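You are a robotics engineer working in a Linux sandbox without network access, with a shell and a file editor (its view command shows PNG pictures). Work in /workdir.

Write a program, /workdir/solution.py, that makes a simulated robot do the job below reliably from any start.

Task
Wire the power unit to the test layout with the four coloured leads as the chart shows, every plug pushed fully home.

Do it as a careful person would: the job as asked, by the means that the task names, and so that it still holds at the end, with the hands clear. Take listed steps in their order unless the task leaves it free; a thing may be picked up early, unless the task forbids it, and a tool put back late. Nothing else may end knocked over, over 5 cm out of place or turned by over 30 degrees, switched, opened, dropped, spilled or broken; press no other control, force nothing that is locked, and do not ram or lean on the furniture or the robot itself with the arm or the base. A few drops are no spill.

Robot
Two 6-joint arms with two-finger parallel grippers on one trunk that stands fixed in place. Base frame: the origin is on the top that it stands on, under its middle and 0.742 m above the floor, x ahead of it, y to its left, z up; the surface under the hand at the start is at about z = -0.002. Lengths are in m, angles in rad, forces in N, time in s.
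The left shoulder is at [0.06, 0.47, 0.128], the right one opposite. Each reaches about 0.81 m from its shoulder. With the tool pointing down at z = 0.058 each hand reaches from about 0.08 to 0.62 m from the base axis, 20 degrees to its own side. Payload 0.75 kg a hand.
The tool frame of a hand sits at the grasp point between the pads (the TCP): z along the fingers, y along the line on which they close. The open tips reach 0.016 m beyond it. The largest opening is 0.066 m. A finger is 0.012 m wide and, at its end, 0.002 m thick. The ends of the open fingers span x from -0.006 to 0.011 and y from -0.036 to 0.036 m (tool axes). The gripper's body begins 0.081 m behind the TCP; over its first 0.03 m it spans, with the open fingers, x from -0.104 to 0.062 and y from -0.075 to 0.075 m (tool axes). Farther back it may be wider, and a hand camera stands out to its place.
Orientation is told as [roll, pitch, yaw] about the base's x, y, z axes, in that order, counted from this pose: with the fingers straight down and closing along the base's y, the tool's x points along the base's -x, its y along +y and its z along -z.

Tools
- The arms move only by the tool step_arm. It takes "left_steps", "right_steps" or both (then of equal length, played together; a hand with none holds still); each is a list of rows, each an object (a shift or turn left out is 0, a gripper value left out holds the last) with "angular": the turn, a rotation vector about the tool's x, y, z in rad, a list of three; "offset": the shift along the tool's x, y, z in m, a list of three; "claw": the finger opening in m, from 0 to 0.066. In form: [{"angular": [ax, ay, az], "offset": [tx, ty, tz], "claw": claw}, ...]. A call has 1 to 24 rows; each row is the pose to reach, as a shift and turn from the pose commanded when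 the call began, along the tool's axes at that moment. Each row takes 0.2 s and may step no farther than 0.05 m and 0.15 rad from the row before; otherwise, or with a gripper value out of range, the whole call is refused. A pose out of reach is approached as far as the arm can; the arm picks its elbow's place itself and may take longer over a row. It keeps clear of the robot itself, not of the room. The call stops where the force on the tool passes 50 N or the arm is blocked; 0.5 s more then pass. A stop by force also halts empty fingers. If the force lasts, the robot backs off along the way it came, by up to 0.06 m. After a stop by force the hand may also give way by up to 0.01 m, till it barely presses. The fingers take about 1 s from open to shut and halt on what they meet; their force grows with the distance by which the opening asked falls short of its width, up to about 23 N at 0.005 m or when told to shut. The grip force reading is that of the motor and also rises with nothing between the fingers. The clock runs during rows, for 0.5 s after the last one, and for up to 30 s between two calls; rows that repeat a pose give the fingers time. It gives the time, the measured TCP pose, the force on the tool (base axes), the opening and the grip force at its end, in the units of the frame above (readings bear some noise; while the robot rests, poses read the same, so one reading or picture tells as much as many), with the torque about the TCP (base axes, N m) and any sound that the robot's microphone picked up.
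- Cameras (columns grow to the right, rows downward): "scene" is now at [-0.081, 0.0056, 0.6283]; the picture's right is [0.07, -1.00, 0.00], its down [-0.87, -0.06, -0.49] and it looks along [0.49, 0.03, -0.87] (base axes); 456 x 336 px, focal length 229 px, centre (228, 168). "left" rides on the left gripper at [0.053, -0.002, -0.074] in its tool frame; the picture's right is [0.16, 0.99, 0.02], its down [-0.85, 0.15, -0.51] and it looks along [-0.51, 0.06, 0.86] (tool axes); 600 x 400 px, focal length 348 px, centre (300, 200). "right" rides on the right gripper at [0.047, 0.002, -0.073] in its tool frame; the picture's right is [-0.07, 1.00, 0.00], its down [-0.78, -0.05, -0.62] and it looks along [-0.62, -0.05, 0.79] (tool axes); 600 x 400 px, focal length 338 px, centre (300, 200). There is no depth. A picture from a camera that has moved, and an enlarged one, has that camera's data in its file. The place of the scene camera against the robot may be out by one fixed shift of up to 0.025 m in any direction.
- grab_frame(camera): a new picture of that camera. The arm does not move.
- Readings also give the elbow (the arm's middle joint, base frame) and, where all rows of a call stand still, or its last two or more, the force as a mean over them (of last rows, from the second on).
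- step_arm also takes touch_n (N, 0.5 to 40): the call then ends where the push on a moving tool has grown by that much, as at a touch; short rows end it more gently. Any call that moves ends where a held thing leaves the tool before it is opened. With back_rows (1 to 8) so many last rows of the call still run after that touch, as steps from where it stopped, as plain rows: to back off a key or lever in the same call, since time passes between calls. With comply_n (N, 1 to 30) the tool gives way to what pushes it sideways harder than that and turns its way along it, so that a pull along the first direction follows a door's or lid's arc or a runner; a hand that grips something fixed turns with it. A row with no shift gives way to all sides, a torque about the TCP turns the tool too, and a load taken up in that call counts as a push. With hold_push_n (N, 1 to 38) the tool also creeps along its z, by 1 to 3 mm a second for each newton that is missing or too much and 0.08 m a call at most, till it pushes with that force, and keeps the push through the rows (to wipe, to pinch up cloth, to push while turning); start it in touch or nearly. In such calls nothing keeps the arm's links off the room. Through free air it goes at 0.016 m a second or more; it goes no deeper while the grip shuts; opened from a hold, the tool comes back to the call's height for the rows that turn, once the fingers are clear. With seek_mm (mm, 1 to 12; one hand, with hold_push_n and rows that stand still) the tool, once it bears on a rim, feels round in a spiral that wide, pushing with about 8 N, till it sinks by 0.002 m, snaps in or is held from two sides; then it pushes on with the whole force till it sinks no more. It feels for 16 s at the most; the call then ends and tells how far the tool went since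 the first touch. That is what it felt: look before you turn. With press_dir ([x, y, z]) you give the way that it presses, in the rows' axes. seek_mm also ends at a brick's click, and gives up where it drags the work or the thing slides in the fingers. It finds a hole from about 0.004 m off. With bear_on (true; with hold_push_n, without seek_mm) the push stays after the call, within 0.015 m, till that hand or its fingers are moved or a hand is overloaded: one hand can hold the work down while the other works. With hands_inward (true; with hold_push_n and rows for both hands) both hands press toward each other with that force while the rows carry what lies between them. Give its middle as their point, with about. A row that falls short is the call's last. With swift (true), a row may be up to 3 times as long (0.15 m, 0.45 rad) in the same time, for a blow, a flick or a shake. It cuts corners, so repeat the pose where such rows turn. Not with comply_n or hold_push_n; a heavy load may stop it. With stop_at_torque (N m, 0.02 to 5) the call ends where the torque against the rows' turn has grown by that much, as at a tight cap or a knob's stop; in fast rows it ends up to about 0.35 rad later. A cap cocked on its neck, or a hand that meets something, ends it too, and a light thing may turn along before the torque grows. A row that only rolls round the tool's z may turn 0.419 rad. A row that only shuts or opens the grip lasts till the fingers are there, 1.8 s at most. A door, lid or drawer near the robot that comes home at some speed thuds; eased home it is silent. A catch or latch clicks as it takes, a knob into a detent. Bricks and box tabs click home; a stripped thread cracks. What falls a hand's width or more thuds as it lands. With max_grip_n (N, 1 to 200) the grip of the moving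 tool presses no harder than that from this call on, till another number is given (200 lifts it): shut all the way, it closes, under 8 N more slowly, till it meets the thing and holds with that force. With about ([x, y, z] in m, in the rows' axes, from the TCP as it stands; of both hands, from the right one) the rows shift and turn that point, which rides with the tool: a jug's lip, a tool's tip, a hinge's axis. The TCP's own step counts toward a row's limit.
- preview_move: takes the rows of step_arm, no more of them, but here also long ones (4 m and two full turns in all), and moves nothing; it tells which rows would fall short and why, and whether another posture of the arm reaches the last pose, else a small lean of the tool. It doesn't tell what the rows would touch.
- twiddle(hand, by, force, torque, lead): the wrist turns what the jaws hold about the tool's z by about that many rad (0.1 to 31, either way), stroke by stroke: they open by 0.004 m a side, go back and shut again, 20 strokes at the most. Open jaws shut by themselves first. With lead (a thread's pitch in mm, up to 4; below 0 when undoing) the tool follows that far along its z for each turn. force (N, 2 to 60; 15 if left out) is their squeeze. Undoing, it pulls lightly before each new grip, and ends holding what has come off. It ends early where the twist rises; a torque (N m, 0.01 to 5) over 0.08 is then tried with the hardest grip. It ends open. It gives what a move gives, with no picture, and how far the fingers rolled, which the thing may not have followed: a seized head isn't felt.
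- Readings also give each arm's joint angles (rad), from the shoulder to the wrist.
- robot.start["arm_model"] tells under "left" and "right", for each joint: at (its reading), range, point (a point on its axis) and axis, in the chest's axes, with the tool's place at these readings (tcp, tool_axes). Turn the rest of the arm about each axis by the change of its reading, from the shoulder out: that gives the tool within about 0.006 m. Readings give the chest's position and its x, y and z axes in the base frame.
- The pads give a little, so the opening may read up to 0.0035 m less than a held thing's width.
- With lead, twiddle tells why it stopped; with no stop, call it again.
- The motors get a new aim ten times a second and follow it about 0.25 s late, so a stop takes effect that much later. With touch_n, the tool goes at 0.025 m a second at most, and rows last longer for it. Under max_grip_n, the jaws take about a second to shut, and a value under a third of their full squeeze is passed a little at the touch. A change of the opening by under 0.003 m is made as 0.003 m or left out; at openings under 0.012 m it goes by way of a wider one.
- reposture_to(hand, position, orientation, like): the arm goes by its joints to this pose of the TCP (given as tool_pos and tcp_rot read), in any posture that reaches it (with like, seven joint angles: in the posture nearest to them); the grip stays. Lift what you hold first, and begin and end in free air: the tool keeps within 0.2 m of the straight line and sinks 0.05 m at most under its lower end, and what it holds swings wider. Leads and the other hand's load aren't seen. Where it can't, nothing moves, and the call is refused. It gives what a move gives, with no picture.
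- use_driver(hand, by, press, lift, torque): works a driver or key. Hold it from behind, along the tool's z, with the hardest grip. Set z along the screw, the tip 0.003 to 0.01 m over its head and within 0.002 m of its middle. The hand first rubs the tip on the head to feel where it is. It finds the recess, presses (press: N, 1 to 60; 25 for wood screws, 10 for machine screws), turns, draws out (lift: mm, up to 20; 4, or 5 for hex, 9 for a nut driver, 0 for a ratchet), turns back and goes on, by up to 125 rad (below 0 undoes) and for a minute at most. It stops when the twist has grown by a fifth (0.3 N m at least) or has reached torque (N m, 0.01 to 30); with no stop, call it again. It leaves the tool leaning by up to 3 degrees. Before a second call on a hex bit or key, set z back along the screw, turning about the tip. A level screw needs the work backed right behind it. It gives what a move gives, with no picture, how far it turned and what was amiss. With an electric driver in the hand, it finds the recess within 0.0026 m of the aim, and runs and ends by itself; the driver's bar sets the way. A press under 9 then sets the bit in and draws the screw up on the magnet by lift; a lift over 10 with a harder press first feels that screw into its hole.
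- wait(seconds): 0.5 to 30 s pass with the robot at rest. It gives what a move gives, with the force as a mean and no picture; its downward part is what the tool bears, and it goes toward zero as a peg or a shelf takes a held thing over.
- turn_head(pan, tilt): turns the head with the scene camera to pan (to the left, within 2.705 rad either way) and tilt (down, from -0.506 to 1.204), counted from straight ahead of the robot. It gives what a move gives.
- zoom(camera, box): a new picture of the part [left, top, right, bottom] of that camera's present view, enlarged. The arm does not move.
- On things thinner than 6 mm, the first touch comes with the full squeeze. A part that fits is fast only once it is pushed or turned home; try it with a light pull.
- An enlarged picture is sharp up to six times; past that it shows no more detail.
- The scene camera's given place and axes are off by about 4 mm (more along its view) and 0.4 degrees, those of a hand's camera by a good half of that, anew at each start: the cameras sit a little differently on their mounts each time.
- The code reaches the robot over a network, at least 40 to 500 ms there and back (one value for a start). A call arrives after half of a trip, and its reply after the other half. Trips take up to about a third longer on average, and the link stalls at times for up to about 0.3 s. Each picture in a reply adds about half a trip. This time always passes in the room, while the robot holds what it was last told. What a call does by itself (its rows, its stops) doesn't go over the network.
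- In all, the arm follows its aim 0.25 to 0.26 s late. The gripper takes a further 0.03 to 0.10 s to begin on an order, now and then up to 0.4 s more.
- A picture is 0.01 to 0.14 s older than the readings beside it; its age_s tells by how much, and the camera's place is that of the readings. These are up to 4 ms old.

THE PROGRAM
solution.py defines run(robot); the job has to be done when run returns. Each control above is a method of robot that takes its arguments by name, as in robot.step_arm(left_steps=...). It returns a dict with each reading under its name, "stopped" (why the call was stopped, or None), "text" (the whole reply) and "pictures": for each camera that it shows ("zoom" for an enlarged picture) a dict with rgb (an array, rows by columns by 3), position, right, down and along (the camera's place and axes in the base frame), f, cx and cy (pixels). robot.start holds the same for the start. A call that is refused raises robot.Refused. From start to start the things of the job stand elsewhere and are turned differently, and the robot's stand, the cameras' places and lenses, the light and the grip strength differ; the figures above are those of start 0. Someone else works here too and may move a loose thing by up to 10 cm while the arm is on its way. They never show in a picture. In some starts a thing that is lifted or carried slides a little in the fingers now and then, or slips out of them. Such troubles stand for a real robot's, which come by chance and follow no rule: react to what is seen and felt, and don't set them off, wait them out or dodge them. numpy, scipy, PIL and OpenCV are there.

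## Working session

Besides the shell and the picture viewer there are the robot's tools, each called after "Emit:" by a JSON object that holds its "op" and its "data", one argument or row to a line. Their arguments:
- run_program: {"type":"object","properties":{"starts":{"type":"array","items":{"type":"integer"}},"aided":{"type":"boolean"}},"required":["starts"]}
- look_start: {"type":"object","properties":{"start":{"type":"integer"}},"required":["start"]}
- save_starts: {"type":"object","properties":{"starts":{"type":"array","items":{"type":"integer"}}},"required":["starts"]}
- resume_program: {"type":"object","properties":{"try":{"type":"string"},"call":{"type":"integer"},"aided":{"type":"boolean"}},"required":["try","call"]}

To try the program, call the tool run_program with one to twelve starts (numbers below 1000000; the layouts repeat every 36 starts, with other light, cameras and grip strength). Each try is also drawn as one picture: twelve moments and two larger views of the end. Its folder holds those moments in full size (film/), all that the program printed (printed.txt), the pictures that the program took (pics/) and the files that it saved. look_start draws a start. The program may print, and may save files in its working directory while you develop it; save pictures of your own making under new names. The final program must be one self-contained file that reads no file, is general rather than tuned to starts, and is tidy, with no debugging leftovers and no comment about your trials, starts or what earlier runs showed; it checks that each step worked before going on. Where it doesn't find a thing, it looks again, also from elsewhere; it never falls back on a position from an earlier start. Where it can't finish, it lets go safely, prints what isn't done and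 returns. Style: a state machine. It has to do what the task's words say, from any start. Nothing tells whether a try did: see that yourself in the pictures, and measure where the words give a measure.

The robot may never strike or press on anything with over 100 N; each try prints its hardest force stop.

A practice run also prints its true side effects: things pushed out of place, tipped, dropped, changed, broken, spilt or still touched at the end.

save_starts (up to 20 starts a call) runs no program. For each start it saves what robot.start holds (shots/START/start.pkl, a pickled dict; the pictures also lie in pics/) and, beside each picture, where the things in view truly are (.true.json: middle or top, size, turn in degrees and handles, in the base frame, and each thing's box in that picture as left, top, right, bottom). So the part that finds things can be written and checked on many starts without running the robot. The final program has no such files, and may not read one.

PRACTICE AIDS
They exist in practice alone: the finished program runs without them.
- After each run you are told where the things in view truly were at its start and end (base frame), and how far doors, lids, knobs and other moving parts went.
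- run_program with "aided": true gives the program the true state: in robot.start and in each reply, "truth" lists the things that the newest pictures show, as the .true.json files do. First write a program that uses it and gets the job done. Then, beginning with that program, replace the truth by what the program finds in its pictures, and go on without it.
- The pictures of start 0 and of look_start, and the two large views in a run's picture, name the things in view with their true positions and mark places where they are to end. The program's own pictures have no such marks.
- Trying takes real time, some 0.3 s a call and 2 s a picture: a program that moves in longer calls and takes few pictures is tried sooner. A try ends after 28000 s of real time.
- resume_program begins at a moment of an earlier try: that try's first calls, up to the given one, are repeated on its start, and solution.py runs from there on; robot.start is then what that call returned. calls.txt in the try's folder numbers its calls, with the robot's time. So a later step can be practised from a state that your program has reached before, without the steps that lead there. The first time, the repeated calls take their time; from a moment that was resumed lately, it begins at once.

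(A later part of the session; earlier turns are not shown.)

```bash
cd /workdir/dev && cat src/70_job.py
```

```text
# ---------------------------------------------------------------- the job

@dataclass(eq=False)
class Connection:
    """One end of a lead and the socket that the chart gives it."""

    colour: str
    unit: str
    arm: Arm
    socket: Pose
    seated: Plug = None
    attempts: int = 0


class Job:
    """The state machine. Each state is a method that does one step, checks it and returns the next state."""

    MOST_ROUNDS = 60

    def __init__(self, robot):
        self.robot = robot
        self.arms = [Arm(robot, "left"), Arm(robot, "right")]
        self.room = Room(self.arms)
        self.arm = self.arms[1]
        self.pictures, self.panels, self.calibrated, self.connections = [], [], False, []
        self.widths, self.face_error = [], {arm: 0.0 for arm in self.arms}
        self.loose, self.cords = [], {}
        self.task = self.plug = self.grasp = self.held = self.hole = self.pinch = None
        self.rounds = self.idle = self.misses = self.inspections = 0

    def run(self):
        state = self.begin_round
        while state:
            try:
                note("==", state.__name__, self.arm.name, self.task and (self.task.colour, self.task.unit))
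                state = state()
            except (Setback, self.robot.Refused) as trouble:
                print(f"{state.__name__}: {trouble}")
                state = self.begin_round if state == self.let_go else self.let_go

    # ---- helpers

    @property
    def width(self):
        return np.median(self.widths) if self.widths else 0.0125

    @property
    def open_connections(self):
        return [task for task in self.connections if not task.seated]

    def park(self, arm):
        rest = Pose(np.array([0.33, 0.34 * arm.side, 0.26]), hand_axes(0, -0.2))
        if np.linalg.norm(arm.pose.p - rest.p) > 0.04:
            self.room.go(arm, rest)

    def use(self, arm):
        """Clears the bench of the other arm and opens this one's fingers out of its camera's way."""
        self.park(self.arms[arm is self.arms[0]])
        self.arm = arm
        if not self.room.allows(arm, arm.pose, WIDE_OPEN, 0.003):
            self.park(arm)
        arm.grip(WIDE_OPEN)

    def mark(self, task, plug):
        task.seated = plug
        self.room.plugs = [Block(done.socket, (-0.04, 0, 0), (0, 0, 0), 0.012)
                           for done in self.connections if done.seated]

    def in_hand(self):
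        return Plug(self.task.colour, self.arm.pose @ self.held, self.width)

    def look_at_hand(self):
        """Measures anew how the plug sits in the fingers. Gives the picture, or None if it can't be told."""
        if not 0.6 * self.width < self.arm.width < self.width + 0.0015:
            raise Setback(f"the fingers do not hold the {self.task.colour} plug by its sides")
        guess = self.in_hand()
        picture = self.arm.zoom(guess.point(0.3), 0.064)
        plug = guess.fitted([picture], HELD, 0.003)
        if plug.match < 0.7:
            guesses = [guess.changed(np.array([x, 0, 0, 0, pitch, 0, 0]))
                       for x, pitch in product((0, 0.006, -0.006), (0, 0.35, -0.35))]
            plug = max((other.fitted([picture], HELD) for other in guesses), key=lambda fit: fit.match)
        note("   held", say(Plug(plug.colour, Pose(picture.tool.outer(GRIP), picture.tool.R @ FINGERS_DOWN).inverse() @ plug.pose, plug.width, plug.match)))
        if plug.match < 0.5:
            return None
        self.held = picture.tool.inverse() @ plug.pose
        return picture

    def plugging_pose(self, tip):
        """The hand's pose with the held plug in line with its socket and the pin's tip at a place."""
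        plug = Pose.putting([Plug.TIP * self.width, 0, 0], tip, self.task.socket.R)
        return plug @ self.held.inverse()

    def fit_to_plug_in(self):
        along, _, over = self.held.inner(GRIP)
        tilt = np.arctan2(self.held.R[2, 0], -self.held.R[0, 0])
        home = self.plugging_pose(self.task.socket.outer([(Plug.TIP - Plug.FACE) * self.width, 0, 0]))
        return (-0.0115 < along < 0.005 and over < 0.0045 and 0.15 < tilt < 0.7
                and self.room.allows(self.arm, home, self.arm.width, 0.001))

    def free_spots(self, start):
        """Free places on the bench for the task's plug: handy for its arm, near, and within its cord's reach."""
        others = np.vstack([cord for colour, cord in self.cords.items() if colour != self.task.colour])
        spots = np.array(list(product(np.arange(0.14, 0.33, 0.015), np.arange(-0.32, 0.4, 0.015),
                                      [self.room.bench + self.width / 2])))
        room = np.min([block.distance(spots) - 0.04 for block in self.room.furniture + self.room.stands]
                      + [cdist(spots, others).min(1, initial=1.0)], axis=0)
        cost = (np.linalg.norm(spots - [0.25, 0.18 * self.task.arm.side, 0], axis=1)
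                + 0.5 * np.linalg.norm(spots - start, axis=1) - 10 * np.minimum(room, 0.04))
        for done in self.connections:
            if done.seated and done.colour == self.task.colour:
                room[np.linalg.norm(spots - done.socket.p, axis=1) > 0.49] = 0
        return [spots[k] for k in np.argsort(cost) if room[k] > 0.01]

    def look_at_seat(self, task, reference):
        """The plug that an enlarged picture shows in the task's socket, and how far it stands out; None if none."""
        picture = task.arm.zoom(reference.pose.p, 0.064)
        plug = max((reference.changed(np.array([x, 0, 0, 0, 0, 0, 0])).fitted([picture], SEATED, 0.003)
                    for x in (0, -0.005)), key=lambda fit: fit.match)
        note("   seat", task.colour, (reference.pose.inner(plug.pose.p) * 1000).round(1), round(plug.match, 2))
        return (plug, -reference.pose.inner(plug.pose.p)[0]) if plug.match > 0.5 else (None, np.inf)

    # ---- states

    def begin_round(self):
        self.rounds += 1
        if self.rounds > (self.MOST_ROUNDS if self.connections else 8) or self.idle > 7:
            return self.finish
        if len(self.panels) != 2:
            return self.find_units
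        if not self.calibrated:
            return self.survey
        if not self.connections:
            return self.read_chart
        return self.scan_bench if self.open_connections else self.inspect

    def find_units(self):
        """Each hand looks along its half of the bench till it has seen a whole row of sockets."""
        self.pictures = []
        for known, (arm, middle) in enumerate(zip(self.arms, (0.27, -0.09))):
            self.use(arm)
            for x, aside in product((0.39, 0.33, 0.45), (0, -0.08, 0.08, -0.16, 0.16)):
                stances = [(yaw * arm.side, tilt, 0, 0.34) for tilt, yaw in product((0.55, 0.4), (0, 0.3, 0.6))]
                if self.room.face(arm, np.array([x, middle + aside, 0.03]), BEYOND, stances):
                    self.pictures.append(arm.look())
                    if len(rough_panels(self.pictures)) > known:
                        break
        self.panels = rough_panels(self.pictures)
        if len(self.panels) != 2:
            raise Setback("the two rows of sockets were not found")
        self.room.furnish(self.panels)
        return self.survey

    def survey(self):
        """Looks at the sockets in widely different postures, which tells the arms' errors and the sockets' places."""
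        for arm, own, other in zip(self.arms[::-1], self.panels[::-1], self.panels):
            self.use(arm)
            views = [arm.viewpoint(own.pose.p, sight, own.pose.yaw + yaw, slant - lean, roll, distance)
                     for (sight, lean), yaw, slant, roll, distance in product(
                         ((BETWEEN, 0.64), (BEYOND, 0.28)), (-0.8, -0.4, 0, 0.4, 0.8), (0.65, 0.85, 1.05),
                         (-0.3, 0, 0.3), (0.22, 0.29, 0.37))]
            across = [arm.viewpoint(other.pose.p, BEYOND, other.pose.yaw - yaw * arm.side, tilt, 0, 0.36)
                      for yaw, tilt in product((0.3, 0.6, 0.9), (0.4, 0.7))]
            for poses, count in ((views, 10), (across, 2)):
                for pose in self.room.varied(arm, poses, count, [p.q for p in self.pictures if p.arm is arm]):
                    if self.room.way(arm, pose):
                        self.room.go(arm, pose)
                        self.pictures.append(arm.look())
            bench = [picture.rgb[:60:3, ::3].reshape(-1, 3) for picture in self.pictures if picture.arm is arm]
            arm.white = np.median(np.vstack(bench), axis=0)
        panels, self.calibrated = calibrate(self.arms, self.pictures, self.panels)
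        if not self.calibrated:
            for arm in self.arms:
                arm.errors = np.zeros(12)
            raise Setback("the views of the sockets do not agree yet")
        self.panels = panels
        self.room.furnish(panels)
        keep(self)
        return self.read_chart

    def read_chart(self):
        """Follows each coloured line of the chart to its labels, and finds the sockets that bear the same labels."""
        between = (self.panels[0].sockets[-1] + self.panels[1].sockets[0]) / 2
        sheet = Pose(between + 0.2 * self.panels[0].pose.R[:, 0], self.panels[0].pose.R)
        connections = []
        for arm, panel, name in zip(self.arms, self.panels, ("power unit", "test layout")):
            self.use(arm)
            names, chart, sockets = [[] for _ in panel.sockets], [], None
            for aside, yaw, tilt in ((0.1, 0, 0.7), (0.02, 0.3, 0.55), (0.18, -0.3, 0.7), (0.1, 0.4, 0.4)):
                stances = [(panel.pose.yaw + (yaw + more) * arm.side, tilt - less, 0)
                           for less, more in product((0, 0.15, 0.3), (0, 0.25, -0.25, 0.5))]
                if self.room.face(arm, panel.pose.p + 0.015 * UP, BEYOND, [(*s, 0.24) for s in stances]):
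                    for index, words in enumerate(names):
                        word = socket_label(arm.zoom(panel.sockets[index] + 0.015 * UP, 0.06), panel, index)
                        words += [] if word is None else [word]
                target = sheet.outer([0, aside * arm.side - 0.04, 0.1])
                if self.room.face(arm, target, BETWEEN, [(*s, 0.42) for s in stances]):
                    chart += chart_labels(arm.zoom(target, 0.24), sheet)
                sockets = match_labels(chart, names)
                if sockets:
                    break
            else:
                raise Setback(f"the chart's labels for the {name} could not be read")
            connections += [Connection(colour, name, arm, panel.socket(index)) for colour, index in sockets.items()]
        self.connections = connections
        return self.begin_round

    def scan_bench(self):
        """Maps the loose plugs and the cords in one arm's reach, from other places each time."""
        stay = any(task.arm is self.arm for task in self.open_connections) and not self.idle
        self.use(self.arm if stay else self.arms[self.arm is self.arms[0]])
        arm, shift = self.arm, 0.025 * heading(2.4 * self.rounds)
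        wanted = {task.colour for task in self.open_connections if task.arm is arm or self.idle}
        self.loose, self.cords = [], {colour: np.zeros((0, 3)) for colour in LEADS}
        stances = [(yaw * arm.side, tilt, 0, distance)
                   for tilt, distance, yaw in product((-0.45, -0.25, 0), (0.33, 0.28), (0, 0.6, 1.2))]
        for x, y in ((0.3, 0.1), (0.3, 0.3), (0.3, 0.47), (0.14, 0.28), (0.13, 0.1)):
            if not self.room.face(arm, shift + [x, y * arm.side, self.room.bench], BETWEEN, stances):
                continue
            picture = arm.look()
            for colour in LEADS:
                points, thickness = lead_points(picture, self.room, colour)
                self.cords[colour] = thinned(np.vstack([self.cords[colour], points]), 0.002)
                for spot in plug_spots(points, thickness) if colour in wanted else []:
                    known = [plug for plug in self.loose
                             if plug.colour == colour and np.linalg.norm(plug.pose.p - spot) < 0.035]
                    if np.linalg.norm(spot - picture.camera.p) > 0.48 or any(plug.match > 0.9 for plug in known):
                        continue
                    plug = plug_near(arm.zoom(spot, 0.07), self.room, colour, spot, self.width)
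                    note("   spot", colour, spot.round(3), plug and say(plug))
                    if plug and plug.match > max([0.6] + [other.match for other in known]):
                        self.loose = [other for other in self.loose if other not in known] + [plug]
        return self.choose

    def choose(self):
        """Takes the plug nearest the units next, since the cords will cover that strip; else frees one by its cord."""
        arm, options = self.arm, []
        for task in self.open_connections:
            cord = self.cords[task.colour]
            if (task.arm is not arm and self.idle < 2) or not len(cord):
                continue
            plug = max((plug for plug in self.loose if plug.colour == task.colour),
                       key=lambda plug: plug.pose.p[1] * task.arm.side, default=None)
            grasp = best_grasp(self.room, arm, plug) if plug and task.attempts % 4 != 3 else None
            note("   option", task.colour, grasp)
            if plug or self.idle >= 2:
                place = plug.pose.p if plug else self.free_end(task)
                rank = (task.attempts // 2 + 2 * (grasp is None), -task.socket.inner(place)[0])
                options.append((rank, task, plug, grasp, place))
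        for _, self.task, self.plug, self.grasp, place in sorted(options, key=lambda option: option[0]):
            if not self.grasp:
                others = np.vstack([cord for colour, cord in self.cords.items() if colour != self.task.colour])
                self.pinch = cord_pinch(self.room, arm, self.cords[self.task.colour], others, place), place
            if self.grasp or self.pinch[0]:
                self.idle = 0
                self.task.attempts += 1
                return self.approach if self.grasp else self.drag_clear
        self.idle += 1
        return self.begin_round

    def free_end(self, task):
        """Where the cord leaves the view toward a plug that is hidden."""
        cord = self.cords[task.colour]
        return cord[np.argmax(cord[:, 1] * task.arm.side)]

    def approach(self):
        """Comes down over the plug in two stages; the two views tell its height and that it has stayed put."""
        arm, plug, pictures = self.arm, self.plug, []
        arm.grip(self.grasp.opening)
        for height in (LIFT, 0.028):
            self.room.go(arm, self.grasp.pose(plug, height))
            pictures.append(arm.zoom(plug.pose.p, 0.066))
            seen = plug_near(pictures[-1], self.room, plug.colour, plug.pose.p, self.width)
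            note("   seen", seen and say(seen))
            if not seen or seen.match < 0.6 or not self.grasp.has_room(seen) or seen.pose.steps_to(plug.pose, 0.015, 0.4) > 1:
                raise Setback(f"the {plug.colour} plug does not lie as it did")
            plug = seen
        self.plug = plug.fitted(pictures, LYING)
        note("   both", say(self.plug), "bench", round(self.room.bench, 4))
        if self.plug.match < 0.55:
            raise Setback(f"the two views of the {plug.colour} plug disagree")
        if self.plug.match > 0.85:
            self.widths.append(self.plug.width)
        return self.pick_up

    def pick_up(self):
        arm = self.arm
        for height, tries in ((0.015, 3), (0.0, 1)):
            arm.settle(GRIP, self.grasp.pose(self.plug, height).outer(GRIP), 0.001, tries)
        arm.grip(0.0)
        note("   shut", arm.width, arm.force)
        grasp = self.grasp
        square = Pose.putting([grasp.along, 0, 0], GRIP, hand_axes(grasp.about, grasp.tilt).T)
        self.held, self.misses = square, 0
        if not 0.6 * self.width < arm.width < self.width + 0.0015:
            raise Setback(f"the fingers did not close on the {self.task.colour} plug")
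        self.room.go(arm, grasp.pose(self.plug, LIFT))
        return self.line_up if self.look_at_hand() and self.fit_to_plug_in() else self.lay_down

    def lay_down(self):
        """Lays the held plug in a free place, turned so that it can be taken well."""
        arm = self.arm
        for spot, yaw in product(self.free_spots(self.in_hand().pose.p), (1.0, 1.4, 0.6)):
            pose = Pose.level(spot + 0.002 * UP, yaw * self.task.arm.side) @ self.held.inverse()
            if all(self.room.allows(arm, pose.shifted(height * UP), 0.024, 0.006) for height in (0, LIFT)):
                note("   lay at", spot, yaw)
                self.room.go(arm, pose.shifted(LIFT * UP))
                self.room.go(arm, pose.shifted(0.015 * UP))
                arm.settle(GRIP, pose.outer(GRIP), 0.001, 1)
                break
        return self.let_go

    def drag_clear(self):
        """Pinches the cord and draws the plug that trails on it to a free place."""
        arm, (pinch, place) = self.arm, self.pinch
        trail = np.linalg.norm(pinch.outer(GRIP) - place)
        goals = (Pose.putting(GRIP, spot + trail * unit(spot - place) + 0.025 * UP, pinch.R)
                 for spot in self.free_spots(place) if np.linalg.norm(spot - place) > 0.05)
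        goal = next((pose for pose in goals if self.room.allows(arm, pose, 0.024, 0.01)), None)
        if goal is None:
            raise Setback(f"no free place to draw the {self.task.colour} lead to")
        note("   drag", pinch.p, goal.p)
        arm.grip(0.02)
        for height in (LIFT, 0.02):
            self.room.go(arm, pinch.shifted(height * UP))
        arm.settle(GRIP, pinch.outer(GRIP), 0.001, 1)
        arm.grip(0.0)
        note("   shut", arm.width, arm.force)
        if not 0.0008 < arm.width < 0.006:
            raise Setback(f"the fingers did not close on the {self.task.colour} cord")
        self.room.go(arm, pinch.shifted(0.03 * UP))
        self.room.go(arm, goal)
        return self.let_go

    def line_up(self):
        """Holds the plug just before its socket and measures both in one picture."""
        arm, socket = self.arm, self.task.socket
        face = socket.shifted(self.face_error[arm] * socket.R[:, 0])
        if not self.misses:
            self.room.go(arm, self.plugging_pose(face.outer([-0.03, 0, 0.04])))
        for _ in range(3):
            expected = self.held
            self.room.go(arm, self.plugging_pose(face.outer([-0.014, 0, 0])))
            picture = self.look_at_hand()
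            if not picture or not self.fit_to_plug_in():
                break
            hole = find_hole(picture, face)
            if expected.steps_to(self.held, 0.004, 0.05) == 1:
                self.hole = face if hole is None else Pose(hole, socket.R)
                return self.push_home
        self.room.go(arm, arm.pose.shifted(socket.R @ [-0.02, 0, 0.04]))
        return self.lay_down

    def push_home(self):
        """Sets the pin in the hole and pushes ever harder till the plug snaps in."""
        arm, hole, pin = self.arm, self.hole, (Plug.TIP - Plug.FACE) * self.width
        tip = self.held.outer([Plug.TIP * self.width, 0, 0])
        searching = ((0, 0), (0, 0), (0, 0.0018), (0, -0.0018))
        for gap, tries in ((0.007, 1), (0.003, 3)):
            arm.settle(tip, hole.outer([-gap, *searching[self.misses]]), 0.0007, tries)
        stages = [(force, 0.003) for force in (0, 2, 4, 6, 8, 10, 12)] + [(12, lead) for lead in np.arange(6, 25, 3) / 1000]
        went_in = False
        for (force, _), reply in zip(stages, arm.press(tip, hole.R[:, 0], stages)):
            depth = hole.inner(arm.pose.outer(tip))[0]
            note("     push", force, (hole.inner(arm.pose.outer(tip)) * 1000).round(1), (arm.force @ hole.R).round(0), reply.get("heard"))
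            if went_in or (force >= 10 and depth < 0.0007):
                break
            went_in = "snap" in str(reply.get("heard")) or depth > pin + 0.001
        arm.relax()
        if self.look_at_hand():
            depth = hole.inner(self.in_hand().point(Plug.TIP))[0]
            note("   PUSHED", self.misses, went_in, (hole.inner(self.in_hand().point(Plug.FACE)) * 1000).round(1), round(self.face_error[arm] * 1000, 1))
            if depth > pin - (0.003 if went_in else 0.0012):
                self.face_error[arm] += depth - pin
                return self.release
            if abs(depth) < 0.002:
                self.face_error[arm] += depth
        self.misses += 1
        arm.settle(tip, arm.pose.outer(tip) - (0.012 + max(depth, 0)) * hole.R[:, 0], 0.003, 2)
        if self.misses < len(searching):
            return self.line_up
        self.room.go(arm, arm.pose.shifted(hole.R @ [-0.02, 0, 0.04]))
        return self.lay_down

    def release(self):
        """Lets go, lifts the hand off and checks that the plug has stayed home."""
        arm, seated = self.arm, self.in_hand()
        arm.grip(0.026)
        arm.settle(GRIP, arm.pose.outer(GRIP) + self.hole.R @ [-0.002, 0, 0.02], 0.002, 1)
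        self.room.go(arm, arm.pose.shifted(self.hole.R @ [-0.015, 0, 0.035]))
        self.mark(self.task, seated)
        _, out = self.look_at_seat(self.task, seated)
        if out > 0.0025:
            self.mark(self.task, None)
            raise Setback(f"the {self.task.colour} plug did not stay in the {self.task.unit}")
        return self.begin_round

    def let_go(self):
        """Sets down whatever the hand holds and lifts it clear."""
        arm = self.arm
        arm.relax()
        grip = arm.pose.outer(GRIP)
        at_socket = any(np.linalg.norm(task.socket.p - grip) < 0.028 for task in self.connections)
        if 0.0008 < arm.width < 0.018 and not at_socket:
            for drop in np.arange(grip[2] - self.room.bench - 0.012, 0.005, -0.01):
                if self.room.way(arm, arm.pose.shifted(-drop * UP)):
                    self.room.go(arm, arm.pose.shifted(-drop * UP))
                    break
        if arm.width < 0.018:
            arm.grip(0.024)
        rise = self.room.bench + LIFT - arm.pose.outer(GRIP)[2]
        if rise > 0.01:
            arm.settle(GRIP, arm.pose.outer(GRIP) + rise * UP, 0.005, 1)
        return self.begin_round

    def inspect(self):
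        """Looks at every socket once more; a plug that is not home there is done again."""
        self.inspections += 1
        for task in sorted(self.connections, key=lambda task: (task.arm is not self.arm, task.socket.p[1])):
            self.use(task.arm)
            for yaw, tilt in ((0, 0.1), (0.5, 0.3), (-0.5, 0.3)):
                stances = [(task.socket.yaw + yaw + more * task.arm.side, tilt, 0, 0.19) for more in (0, 0.3, 0.6)]
                if (self.room.face(task.arm, task.seated.pose.p, BEYOND, stances, 0.008)
                        and self.look_at_seat(task, task.seated)[1] < 0.0025):
                    break
            else:
                self.mark(task, None)
        return self.begin_round if self.open_connections and self.inspections < 4 else self.finish

    def finish(self):
        for arm in (self.arm, self.arms[self.arm is self.arms[0]]):
            try:
                arm.grip(max(arm.width, 0.024))
                self.park(arm)
            except (Setback, self.robot.Refused) as trouble:
                print(f"parking: {trouble}")
        if not self.connections:
            print("Not done: the sockets or the chart could not be made out, so no lead is plugged in.")
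        for task in self.open_connections:
            print(f"Not done: the {task.colour} lead is not plugged into the {task.unit}.")
        if self.connections and not self.open_connections:
            print("All four leads are wired as the chart shows.")
        return None


def run(robot):
    Job(robot).run()
```

```bash
cd /workdir/dev && cat src/30_rings.py src/32_panels.py src/40_room.py; cat lib.py wrap.txt build.sh
```

```text
# ---------------------------------------------------------------- sockets

def sample(image, pixels):
    return ndimage.map_coordinates(image, [pixels[..., 1], pixels[..., 0]], order=1, mode="nearest")


def ellipse_through(points):
    """Centre, the matrix that maps the unit circle on the ellipse, and the points' relative misfit."""
    centre, size, angle = cv2.fitEllipse(points.astype(np.float32))
    shape = turn([0, 0, np.radians(angle)])[:2, :2] * np.maximum(np.nan_to_num(size), 0.1) / 2
    radii = np.linalg.norm(np.linalg.solve(shape, (points - centre).T), axis=0)
    return np.array(centre), shape, radii - 1


def find_rings(picture):
    """Sockets: whole light rings with a small dark hole. Gives centre and long radius in pixels."""
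    grey = cv2.GaussianBlur(cv2.cvtColor(picture.rgb, cv2.COLOR_RGB2GRAY).astype(np.float32), (0, 0), 0.6)
    angles = np.linspace(0, 2 * np.pi, 36, endpoint=False)
    circle = np.column_stack([np.cos(angles), np.sin(angles)])
    radii = np.linspace(0.7, 1.3, 25)
    rings = []
    for level in range(40, 220, 15):
        contours, tree = cv2.findContours((grey > level).astype(np.uint8), cv2.RETR_CCOMP, cv2.CHAIN_APPROX_NONE)
        for k, contour in enumerate(contours):
            if tree[0, k, 2] < 0 or not 22 <= len(contour) <= 700:
                continue
            centre, shape, misfit = ellipse_through(contour[:, 0].astype(float))
            if not misfit.std() < 0.09 or any(np.linalg.norm(centre - c) < r for c, r in rings):
                continue
            shape = shape * (1 + 0.5 / np.linalg.norm(shape, axis=0))
            spokes = circle @ shape.T
            profile = sample(grey, centre + spokes[:, None] * radii[:, None])
            light, dark = np.median(profile[:, 0]), np.median(profile[:, -1])
            middle = (light + dark) / 2
            if light < 1.35 * dark + 5 or profile[:, 0].min() < middle or sample(grey, centre[None])[0] > middle:
                continue
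            falling = np.minimum.accumulate(profile, axis=1)
            edge = np.array([np.interp(-middle, -row, radii) for row in falling])
            centre, shape, misfit = ellipse_through(centre + spokes * edge[:, None])
            inner = sample(grey, centre + 0.56 * circle @ shape.T)
            if misfit.std() < 0.02 and inner.min() > 0.9 * middle and np.median(inner) > (light + middle) / 2:
                rings.append((centre, np.linalg.norm(shape, axis=0).max()))
    return rings


class Panel:
    """A unit's front with four sockets in a level row. Its x axis points into the sockets."""

    def __init__(self, values):
        self.values = np.array(values)
        self.pose, self.spacing = Pose.level(values[:3], values[3]), values[4]
        self.sockets = self.pose.outer(np.outer([1.5, 0.5, -0.5, -1.5], [0, self.spacing, 0]))

    def socket(self, index):
        return Pose(self.sockets[index], self.pose.R)


def front_grid(pose, left, right, top, bottom, step):
    """Points on a pose's y-z plane, laid out as one sees them when looking along its x."""
    y, z = np.meshgrid(np.arange(left, right, -step), np.arange(top, bottom, -step))
    return pose.outer(np.stack([np.zeros_like(y), y, z], -1))


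def find_hole(picture, socket):
    """The middle of the dark hole near a socket's expected pose, or None where something hides it."""
    grid = front_grid(socket, 0.011, -0.011, 0.011, -0.011, 0.0001)
    grey = cv2.cvtColor(picture.colours_at(grid), cv2.COLOR_RGB2GRAY)
    pattern = 255 * (np.hypot(*np.mgrid[-45:46, -45:46]) > 31).astype(np.uint8)
    _, score, _, (column, row) = cv2.minMaxLoc(cv2.matchTemplate(grey, pattern, cv2.TM_CCOEFF_NORMED))
    note("   hole", round(score, 2), (socket.inner(grid[row + 45, column + 45]) * 1000).round(1))
    return grid[row + 45, column + 45] if score > 0.6 else None


def find_rows(picture):
    """Whole rows of sockets in a picture: a rough Panel and the sockets' pixels for each."""
    if len(picture.rings) < 4:
        return []
    pixels, radii = (np.array(part) for part in zip(*picture.rings))
    rays = picture.rays(pixels)
    ranges = RING_RADIUS * picture.f / radii / (rays @ picture.camera.R[:, 2])
    places = picture.on_plane(pixels, picture.camera.p + np.median(rays[:, 2] * ranges) * UP, UP)
    order, rows = np.argsort(-places[:, 1]), []
    for first in range(len(order) - 3):
        four = order[first:first + 4]
        steps = np.diff(places[four], axis=0)
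        step = steps.mean(0)
        if 0.04 < np.linalg.norm(step) < 0.085 and abs(steps - step).max() < 0.012:
            values = [*places[four].mean(0), np.arctan2(step[0], -step[1]), np.linalg.norm(step)]
            rows.append((Panel(values), pixels[four]))
    return rows


def rough_panels(pictures):
    """The different panels that these pictures show, from left to right."""
    panels = []
    for picture in pictures:
        for panel, _ in find_rows(picture):
            if all(np.linalg.norm(panel.pose.p - known.pose.p) > 0.2 for known in panels):
                panels.append(panel)
    return sorted(panels, key=lambda panel: -panel.pose.p[1])


def calibrate(arms, pictures, panels):
    """Fits both arms' errors and both panels to all sightings of the sockets.

    Gives the panels, and whether enough sightings agree with the fit.
    """
    spread = np.tile(np.repeat([0.01, 0.04, 0.003, 0.004], 3), 2)

    def adopt(values):
        arms[0].errors, arms[1].errors = values[:12], values[12:24]
        return [Panel(values[24:29]), Panel(values[29:])]

    def misfits(values):
        sockets = np.vstack([panel.sockets for panel in adopt(values)])
        return np.concatenate([(picture.project(sockets[which]) - pixels).ravel() / picture.f
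                               for picture, which, pixels in sightings])

    def residuals(values):
        return np.r_[misfits(values) / 0.001, values[:24] / spread, (values[26] - values[31]) / 0.001]

    sightings = []
    for picture in pictures:
        for row, pixels in find_rows(picture):
            nearest = np.argmin([np.linalg.norm(row.pose.p - panel.pose.p) for panel in panels])
            sightings.append((picture, 4 * nearest + np.arange(4), pixels))
    values = np.concatenate([arm.errors for arm in arms] + [panel.values for panel in panels])
    for gate in (0.03, 0.01, 0.01):
        values = least_squares(residuals, values, loss="soft_l1", x_scale=0.01, max_nfev=40).x
        misfit = np.median(abs(misfits(values)))
        sockets, sightings = np.vstack([panel.sockets for panel in adopt(values)]), []
        for picture in pictures:
            pixels = np.array([centre for centre, _ in picture.rings]).reshape(-1, 2)
            which, seen = np.nonzero(cdist(picture.project(sockets), pixels) < gate * picture.f)
            sightings.append((picture, which, pixels[seen]))
    counts = [sum(len(which) for picture, which, _ in sightings if picture.arm is arm) for arm in arms]
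    note("CAL", misfit, counts, values[24:])
    return adopt(values), misfit < 0.0008 and min(counts) >= 28


# ---------------------------------------------------------------- free space

@dataclass
class Block:
    """A box with rounded edges that the arms keep out of."""

    pose: Pose
    low: tuple
    high: tuple
    rounding: float = 0.0

    def distance(self, points):
        local = self.pose.inner(points)
        return np.linalg.norm(local - np.clip(local, self.low, self.high), axis=-1) - self.rounding


def hand_spheres(arm, opening):
    """Spheres (x, y, z, radius in tool axes) that enclose the fingers, the gripper and its cameras."""
    finger = [(0.007, 0.001, 0.015, 0.001), (-0.003, 0.001, 0.015, 0.001),
              (0.009, 0.004, 0.0, 0.004), (-0.006, 0.004, 0.0, 0.004),
              (0.012, 0.008, -0.02, 0.008), (-0.009, 0.008, -0.02, 0.008),
              (0.014, 0.012, -0.04, 0.013), (-0.012, 0.012, -0.04, 0.013),
              (0.01, 0.018, -0.066, 0.022), (-0.01, 0.018, -0.066, 0.022)]
    spheres = [(x, side * (y + opening / 2), z, radius) for x, y, z, radius in finger for side in (1, -1)]
    spheres += [(0, 0.05, -0.108, 0.03), (0, -0.05, -0.108, 0.03), (0, 0, -0.12, 0.042), (0, 0, -0.17, 0.045),
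                (-0.072, 0, -0.112, 0.036), (*(arm.mount.p + [0.004, 0, -0.012]), 0.026)]
    return np.array(spheres)


def arm_spheres(arm, q, opening):
    """Centres and radii of spheres round the whole arm; the upper arm's three come last."""
    tool, points, _ = arm.chain.links(q + arm.errors[:6])
    shoulder, elbow, wrist = points[[1, 2, 4]]
    corner = shoulder + 0.3 * (np.cos(q[1]) * UP + np.sin(q[1]) * unit((wrist - shoulder) * [1, 1, 0]))
    links = [wrist, (2 * wrist + elbow) / 3, (wrist + 2 * elbow) / 3, elbow,
             corner, (2 * corner + shoulder) / 3, (corner + 2 * shoulder) / 3]
    hand = hand_spheres(arm, opening)
    return np.vstack([tool.outer(hand[:, :3]), links]), np.r_[hand[:, 3], [0.05] * 3, [0.055] * 4]


class Room:
    """What stands round the robot, and ways for the arms that keep clear of it."""

    def __init__(self, arms):
        self.arms, self.bench = arms, 0.0
        origin = Pose.level([0, 0, 0])
        self.stands = [Block(origin, (0, 0, -1), (0, 0, 1), 0.05)]
        for arm in arms:
            foot = Pose.level(arm.chain.points[1] * [1, 1, 0])
            self.stands.append(Block(foot, (-0.2, 0, -1), (0, 0, 0.08), 0.085))
        self.furniture = [Block(origin, (0.3, -1, -1), (1, 1, 0.1)), Block(origin, (-1, 0.58, -1), (1, 1, 1))]
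        self.plugs = []

    def furnish(self, panels):
        """Places the two units, what stands on and behind them, and the wall beside them."""
        self.bench = np.mean([panel.pose.p[2] for panel in panels]) - SOCKET_HEIGHT
        self.furniture = []
        for panel, ends in zip(panels, ((-2.4, 2.4), (-3.4, 2.65))):
            right, left = panel.spacing * np.array(ends)
            self.furniture += [Block(panel.pose, (0, right, -1), (1, left, 0.042)),
                               Block(panel.pose, (0.05, right, -1), (1, left, 0.1)),
                               Block(panel.pose, (0.12, -1, -1), (1, 1, 0.24))]
        self.furniture.append(Block(panels[0].pose, (-1, 0.355, -1), (1, 1, 1)))

    def clearance(self, arm, q, opening):
        """The arm's least distance from anything, its joints' limits too; below zero where it cannot be."""
        centres, radii = arm_spheres(arm, q, opening)
        other = self.arms[arm is self.arms[0]]
        others, sizes = arm_spheres(other, other.q, other.width)
        gaps = [block.distance(centres) - radii for block in self.furniture + self.plugs]
        gaps += [block.distance(centres[:-3]) - radii[:-3] for block in self.stands]
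        gaps += [cdist(others, centres) - sizes[:, None] - radii - 0.03,
                 cdist(centres[-3:], centres[:-6]) - radii[-3:, None] - radii[:-6],
                 centres[:, 2] - radii - self.bench + 0.008,
                 0.3 * (np.r_[q - arm.chain.limits[:, 0], arm.chain.limits[:, 1] - q, q[[2, 4]] - 0.25] - 0.04)]
        return min(gap.min() for gap in gaps)

    def allows(self, arm, pose, opening, margin):
        return self.clearance(arm, arm.joints_for(pose), opening) >= margin

    def leg(self, arm, start, end, straight):
        """Joint angles from start to end, the fingertips on a line if straight; None if that is not free."""
        first, last = arm.pose_at(start).outer(GRIP), arm.pose_at(end).outer(GRIP)
        margin = min(0.012, self.clearance(arm, start, arm.width), self.clearance(arm, end, arm.width)) - 0.002
        count = int(max(abs(end - start).max() / 0.11, np.linalg.norm(last - first) / 0.025)) + 2
        path = [start]
        for part in np.linspace(0, 1, count + 1)[1:]:
            q = start + part * (end - start)
            if straight:
                q = arm.joints_for(Pose.putting(GRIP, first + part * (last - first), arm.pose_at(q).R))
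            if abs(q - path[-1]).max() > 0.35 or self.clearance(arm, q, arm.width) < margin:
                return None
            path.append(q)
        return path[1:]

    def way(self, arm, pose):
        """A free way to the pose: direct, else over the top, else by the open space before the arm."""
        here, middle = arm.pose, np.array([0.24, 0.17 * arm.side, self.bench + 0.13])
        above = [end.shifted(max(0.0, middle[2] - end.p[2]) * UP) for end in (here, pose)]
        routes = [[], above[:1], above[1:], above]
        for shift in ([0, 0, 0], [0, -0.1 * arm.side, 0.05], [0.07, 0.1 * arm.side, 0.1]):
            ready = Pose(middle + shift, hand_axes(0, 0))
            routes += [[ready], [above[0], ready], [ready, above[1]], [above[0], ready, above[1]]]
        for straight, stops in product((True, False), routes):
            corners = [arm.q] + [arm.joints_for(stop) for stop in stops + [pose]]
            if all(self.clearance(arm, q, arm.width) > -0.003 for q in corners[1:]):
                legs = [self.leg(arm, a, b, straight) for a, b in zip(corners, corners[1:])]
                if all(legs):
                    return sum(legs, [])
        return None

    def go(self, arm, pose):
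        path = self.way(arm, pose)
        if path is None:
            raise Setback(f"no free way for the {arm.name} arm")
        arm.follow(path)
        arm.learn_friction()
        if np.linalg.norm(arm.pose.p - pose.p) > 0.025:
            raise Setback(f"the {arm.name} arm fell short of its goal")

    def varied(self, arm, poses, count, known):
        """So many of the free poses, as unlike each other and the known postures as can be, in a short tour."""
        free = [(pose, arm.joints_for(pose)) for pose in poses if self.allows(arm, pose, arm.width, 0.025)]
        chosen, tour, last = [], [], arm.q
        while free and len(chosen) < count:
            apart = cdist([q for _, q in free], [arm.q] + known + [q for _, q in chosen]).min(1)
            chosen.append(free.pop(apart.argmax()))
        while chosen:
            pose, last = chosen.pop(cdist([last], [q for _, q in chosen]).argmin())
            tour.append(pose)
        return tour

    def face(self, arm, target, sight, stances, margin=0.015):
        """Points the camera at the target from the first free stance: (yaw, tilt, roll, distance)."""
        for stance in stances:
            pose = arm.viewpoint(target, sight, *stance)
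            if self.allows(arm, pose, arm.width, margin) and self.way(arm, pose):
                self.go(arm, pose)
                return True
        return False


import glob,pickle,json,os,sys
sys.path.insert(0,'/workdir/dev')
from mont import mont,Image
def note(*a): print(*a)
exec(compile(''.join(open(f).read() for f in sorted(glob.glob('/workdir/dev/src/*.py'))),'src','exec'))
np.set_printoptions(precision=4,suppress=True,linewidth=200)
class Lazy(dict):
    def __missing__(s,k):
        if k=='rgb': return np.array(Image.open(s['file']).convert('RGB'))
        raise KeyError(k)
def load(run):
    if not run.startswith('/'): run='/workdir/runs/'+run
    L=[]
    with open(run+'/log.pkl','rb') as f:
        while True:
            try:L.append(pickle.load(f))
            except EOFError:break
    fs=sorted(glob.glob(run+'/pics/*.png'),key=lambda f:int(os.path.basename(f).split('_')[0]))
    js=[json.load(open(f[:-3]+'json')) for f in fs];k=0
    for i,(n,_,o) in enumerate(L):
        for c,p in o['pictures'].items():
            p=o['pictures'][c]=Lazy(p)
            for j in range(k if i else 0,len(fs)):
                if fs[j].endswith(c+'.png') and np.allclose(js[j]['position'],p['position']) and js[j]['f']==p['f']:
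                    p['file']=fs[j];k=max(k,j+1);break
    return L
class Fake:
    def __init__(s,L): s.start=L[0][2]
def pictures(L,arms=None):
    arms=arms or {h:Arm(Fake(L),h) for h in('left','right')};P=[]
    for i,(n,k,o) in enumerate(L):
        if n=='step_arm':
            for a in arms.values(): a.read(o)
        for c,p in o['pictures'].items():
            h=k.get('camera',c)
            if h in arms and 'file' in p: P.append(Picture(arms[h],p));P[-1].i=i;P[-1].file=p['file']
    return arms,P
def show(ims,cols,sc=1):
    M=mont(ims,cols)
    if sc!=1: M=cv2.resize(M,None,fx=sc,fy=sc,interpolation=cv2.INTER_AREA)
    Image.fromarray(M).save('/workdir/tmp/m.png')
def label(im,t):
    cv2.putText(im,str(t),(4,22),0,0.7,(255,0,255),2);return im
def calibrated(run):
    L=load(run);arms,P=pictures(L);E,V=pickle.load(open(f'/workdir/runs/{run}/cal.pkl','rb'))
    for h,a in arms.items():
        a.errors=E[h];a.white=np.median(np.concatenate([p.rgb[:60:3,::3].reshape(-1,3) for p in [p for p in P if p.arm is a and p.f<400][:12]]),0)
    return L,arms,P,[Panel(v) for v in V]
def table_z(s):
    from truth import things
    return [t for t in things(s%36) if 'chart' in t['name']][0]['foot_top_z'][0]
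def draw(plug,p,im=None,c=(255,255,255)):
    im=p.rgb.copy() if im is None else im
    for u in plug.pixels(p,plug.outline(p)[0]): cv2.circle(im,tuple((u*8).round().astype(int).tolist()),14,c,-1,cv2.LINE_AA,3)
    cv2.circle(im,tuple(p.project(plug.point(Plug.TIP)).round().astype(int).tolist()),4,(255,0,255),-1)
    return im
def say(g): return '%s %s ypr %s w %.2f m %.2f'%(g.colour,(g.pose.p*1000).round(1),Rotation.from_matrix(g.pose.R).as_euler('ZYX',degrees=True).round(1),g.width*1000,g.match)


# ---- development wrapper
import pickle as _pickle, builtins as _b, traceback as _tb, time as _time
np.set_printoptions(precision=4,suppress=True,linewidth=200)
_out=open('out.txt','w'); _log=[]
def print(*a):
    _out.write('[%d] '%(len(_log)-1)+' '.join(map(str,a))+'\n'); _out.flush()
note=print
def say(g): return '%s %s ypr %s w %.2f m %.2f'%(g.colour,(g.pose.p*1000).round(1),Rotation.from_matrix(g.pose.R).as_euler('ZYX',degrees=True).round(1),g.width*1000,g.match)
def keep(j): _pickle.dump(({a.name:a.errors for a in j.arms},[p.values for p in j.panels]),open('cal.pkl','wb'))
class _Rec:
    def __init__(s,robot):
        s.r=robot; s.start=robot.start; s.Refused=robot.Refused; s.f=open('log.pkl','wb'); s.put('start',{},robot.start)
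    def put(s,n,k,o):
        d={a:b for a,b in o.items() if a!='pictures'}
        d['pictures']={c:{a:b for a,b in p.items() if a!='rgb'} for c,p in o.get('pictures',{}).items()}
        _log.append(n); _pickle.dump((n,k,d),s.f); s.f.flush()
        if 'truth' in o: s.truth=o['truth']
        for line in o['text'].split('\n') if n in('step_arm','wait') else []:
            if not line.startswith(('t:','left_','right_','chest','head','left joints','right joints','stops so','heard: snap')): print('   !!',line)
    def __getattr__(s,n):
        def f(**k):
            o=getattr(s.r,n)(**k); s.put(n,k,o); return o
        return f
_run=run
def run(robot):
    try: _run(_Rec(robot))
    except Exception:
        print(_tb.format_exc()); _b.print(_tb.format_exc()[-600:])
    print('cpu',_time.process_time())
cd /workdir; cat dev/src/*.py dev/wrap.txt > solution.py; python3 -m py_compile solution.py
```

```bash
cd /workdir && grep -v -e settle -e ' push ' -e ' spot ' -e option runs/013_start0/out.txt | sed 's/  */ /g' | cut -c1-170 | grep -v '== ' | head -120
```

```text
[35] !! the left upper arm leant on something, up to 45 N
[35] !! hardest press of base, trunk or arm so far: 38 N
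[35] !! stopped in row 7 (left hand): the arm was blocked (upper arm on something outside); the commanded pose is now the measured one
[35] survey: left arm stopped in row 7 (left hand): the arm was blocked (upper arm on something outside); the commanded pose is now the measured one
[36] !! hardest press of base, trunk or arm so far: 38 N
[37] !! hardest press of base, trunk or arm so far: 38 N
[38] !! hardest press of base, trunk or arm so far: 38 N
[40] !! hardest press of base, trunk or arm so far: 38 N
[42] !! hardest press of base, trunk or arm so far: 38 N
[44] !! hardest press of base, trunk or arm so far: 38 N
[46] !! hardest press of base, trunk or arm so far: 38 N
[48] !! hardest press of base, trunk or arm so far: 38 N
[50] !! hardest press of base, trunk or arm so far: 38 N
[51] !! hardest press of base, trunk or arm so far: 38 N
[53] !! hardest press of base, trunk or arm so far: 38 N
[55] !! hardest press of base, trunk or arm so far: 38 N
[57] !! hardest press of base, trunk or arm so far: 38 N
[59] !! hardest press of base, trunk or arm so far: 38 N
[61] !! hardest press of base, trunk or arm so far: 38 N
[62] !! hardest press of base, trunk or arm so far: 38 N
[63] !! hardest press of base, trunk or arm so far: 38 N
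[65] !! hardest press of base, trunk or arm so far: 38 N
[67] !! hardest press of base, trunk or arm so far: 38 N
[69] !! hardest press of base, trunk or arm so far: 38 N
[71] !! hardest press of base, trunk or arm so far: 38 N
[73] !! hardest press of base, trunk or arm so far: 38 N
[74] !! hardest press of base, trunk or arm so far: 38 N
[76] !! hardest press of base, trunk or arm so far: 38 N
[78] !! hardest press of base, trunk or arm so far: 38 N
[80] !! hardest press of base, trunk or arm so far: 38 N
[82] !! hardest press of base, trunk or arm so far: 38 N
[84] !! hardest press of base, trunk or arm so far: 38 N
[86] !! hardest press of base, trunk or arm so far: 38 N
[87] CAL 0.0005091733894240968 [46, 80] [ 0.3587 0.2635 0.0325 0.0377 0.0539 0.3733 -0.0993 0.032 0.0395 0.0675]
[88] !! hardest press of base, trunk or arm so far: 38 N
[93] !! hardest press of base, trunk or arm so far: 38 N
[94] labels [0 1 2 3] [0.97 0.99 0.98 0.97] [0.08 0.17 0.12 0.19]
[95] !! hardest press of base, trunk or arm so far: 38 N
[96] !! hardest press of base, trunk or arm so far: 38 N
[101] !! hardest press of base, trunk or arm so far: 38 N
[102] labels [2 0 3 1] [0.99 0.94 0.99 0.99] [ 0.61 -0.15 0.67 0.69]
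[103] !! hardest press of base, trunk or arm so far: 38 N
[108] !! hardest press of base, trunk or arm so far: 38 N
[111] !! hardest press of base, trunk or arm so far: 38 N
[113] !! hardest press of base, trunk or arm so far: 38 N
[115] !! hardest press of base, trunk or arm so far: 38 N
[117] !! hardest press of base, trunk or arm so far: 38 N
[118] !! hardest press of base, trunk or arm so far: 38 N
[119] seen green [ 348.8 -170.2 5.8] ypr [-87.1 -0.1 -1.2] w 12.74 m 1.00
[120] !! hardest press of base, trunk or arm so far: 38 N
[121] seen green [ 348.4 -169.8 5.8] ypr [-87.5 -0.5 -0.8] w 12.68 m 1.00
[121] both green [ 349.3 -170.7 4.1] ypr [-87.3 -0.1 -0.7] w 12.91 m 1.00 bench -0.0017
[122] !! hardest press of base, trunk or arm so far: 38 N
[123] !! hardest press of base, trunk or arm so far: 38 N
[124] !! hardest press of base, trunk or arm so far: 38 N
[125] !! hardest press of base, trunk or arm so far: 38 N
[125] shut 0.0133 [-1.75 -1.21 5.65]
[126] !! hardest press of base, trunk or arm so far: 38 N
[127] held green [ 1.7 -0.3 -0.5] ypr [ 0.5 18.3 -0.5] w 12.91 m 0.83
[128] !! hardest press of base, trunk or arm so far: 38 N
[129] !! hardest press of base, trunk or arm so far: 38 N
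[130] held green [ 1.1 -0.3 -0.6] ypr [-0. 12.7 -2.1] w 12.91 m 0.76
[130] hole 0.65 [ 0. -1.1 0.2]
[131] !! hardest press of base, trunk or arm so far: 38 N
[132] held green [ 1.6 -0.4 -1.9] ypr [-0.1 7.6 -4.3] w 12.91 m 0.81
[133] !! hardest press of base, trunk or arm so far: 38 N
[133] lay at [ 0.275 -0.125 0.0047] 1.0
[134] !! hardest press of base, trunk or arm so far: 38 N
[135] !! hardest press of base, trunk or arm so far: 38 N
[136] !! hardest press of base, trunk or arm so far: 38 N
[137] !! hardest press of base, trunk or arm so far: 38 N
[138] !! hardest press of base, trunk or arm so far: 38 N
[139] !! hardest press of base, trunk or arm so far: 38 N
[140] !! hardest press of base, trunk or arm so far: 38 N
[141] !! hardest press of base, trunk or arm so far: 38 N
[147] !! hardest press of base, trunk or arm so far: 38 N
[151] !! hardest press of base, trunk or arm so far: 38 N
[153] !! hardest press of base, trunk or arm so far: 38 N
[155] !! hardest press of base, trunk or arm so far: 38 N
[157] !! hardest press of base, trunk or arm so far: 38 N
[158] !! hardest press of base, trunk or arm so far: 38 N
[159] seen blue [ 285.4 -245.5 4.5] ypr [-100.7 -0.3 2.6] w 12.93 m 0.80
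[160] !! hardest press of base, trunk or arm so far: 38 N
[161] seen blue [ 285.5 -245. 4.7] ypr [-100.3 -0.1 -0.1] w 12.91 m 1.00
[161] both blue [ 285.2 -246. 3.5] ypr [-100.4 0.3 0.4] w 13.10 m 0.71 bench -0.0017
[162] !! hardest press of base, trunk or arm so far: 38 N
[163] !! hardest press of base, trunk or arm so far: 38 N
[164] !! hardest press of base, trunk or arm so far: 38 N
[165] !! hardest press of base, trunk or arm so far: 38 N
[166] !! hardest press of base, trunk or arm so far: 38 N
[166] shut 0.0119 [0.5 0.15 0.7 ]
[167] !! hardest press of base, trunk or arm so far: 38 N
[168] held blue [ 2.7 -0.4 -1.6] ypr [ 0. 19.4 -0. ] w 12.91 m 0.94
[169] !! hardest press of base, trunk or arm so far: 38 N
[170] !! hardest press of base, trunk or arm so far: 38 N
[171] held blue [ 2.8 -0.4 -1.9] ypr [ 0. 15.9 0.6] w 12.91 m 1.00
[171] hole 0.81 [-0. -0.2 -0.3]
[172] !! hardest press of base, trunk or arm so far: 38 N
[173] held blue [ 2.7 -0.4 -1.7] ypr [ 0. 16. 0.5] w 12.91 m 0.96
[173] hole 0.92 [-0. -0.2 -0.7]
[174] !! hardest press of base, trunk or arm so far: 38 N
[175] !! hardest press of base, trunk or arm so far: 38 N
[176] !! hardest press of base, trunk or arm so far: 38 N
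[177] !! hardest press of base, trunk or arm so far: 38 N
[178] !! hardest press of base, trunk or arm so far: 38 N
[179] !! hardest press of base, trunk or arm so far: 38 N
[180] !! hardest press of base, trunk or arm so far: 38 N
[181] !! hardest press of base, trunk or arm so far: 38 N
[182] !! hardest press of base, trunk or arm so far: 38 N
[183] !! hardest press of base, trunk or arm so far: 38 N
[184] !! hardest press of base, trunk or arm so far: 38 N
[185] held blue [ 2.9 -0.4 -2.2] ypr [-0.2 14.3 0.6] w 12.91 m 0.89
[185] PUSHED 0 True [0.2 0.2 0.8] 0.0
[186] !! hardest press of base, trunk or arm so far: 38 N
[187] !! hardest press of base, trunk or arm so far: 38 N
[188] !! hardest press of base, trunk or arm so far: 38 N
[189] seat blue [-0.2 0.2 0.1] 1.0
[190] !! hardest press of base, trunk or arm so far: 38 N
[191] !! hardest press of base, trunk or arm so far: 38 N
[197] !! hardest press of base, trunk or arm so far: 38 N
```

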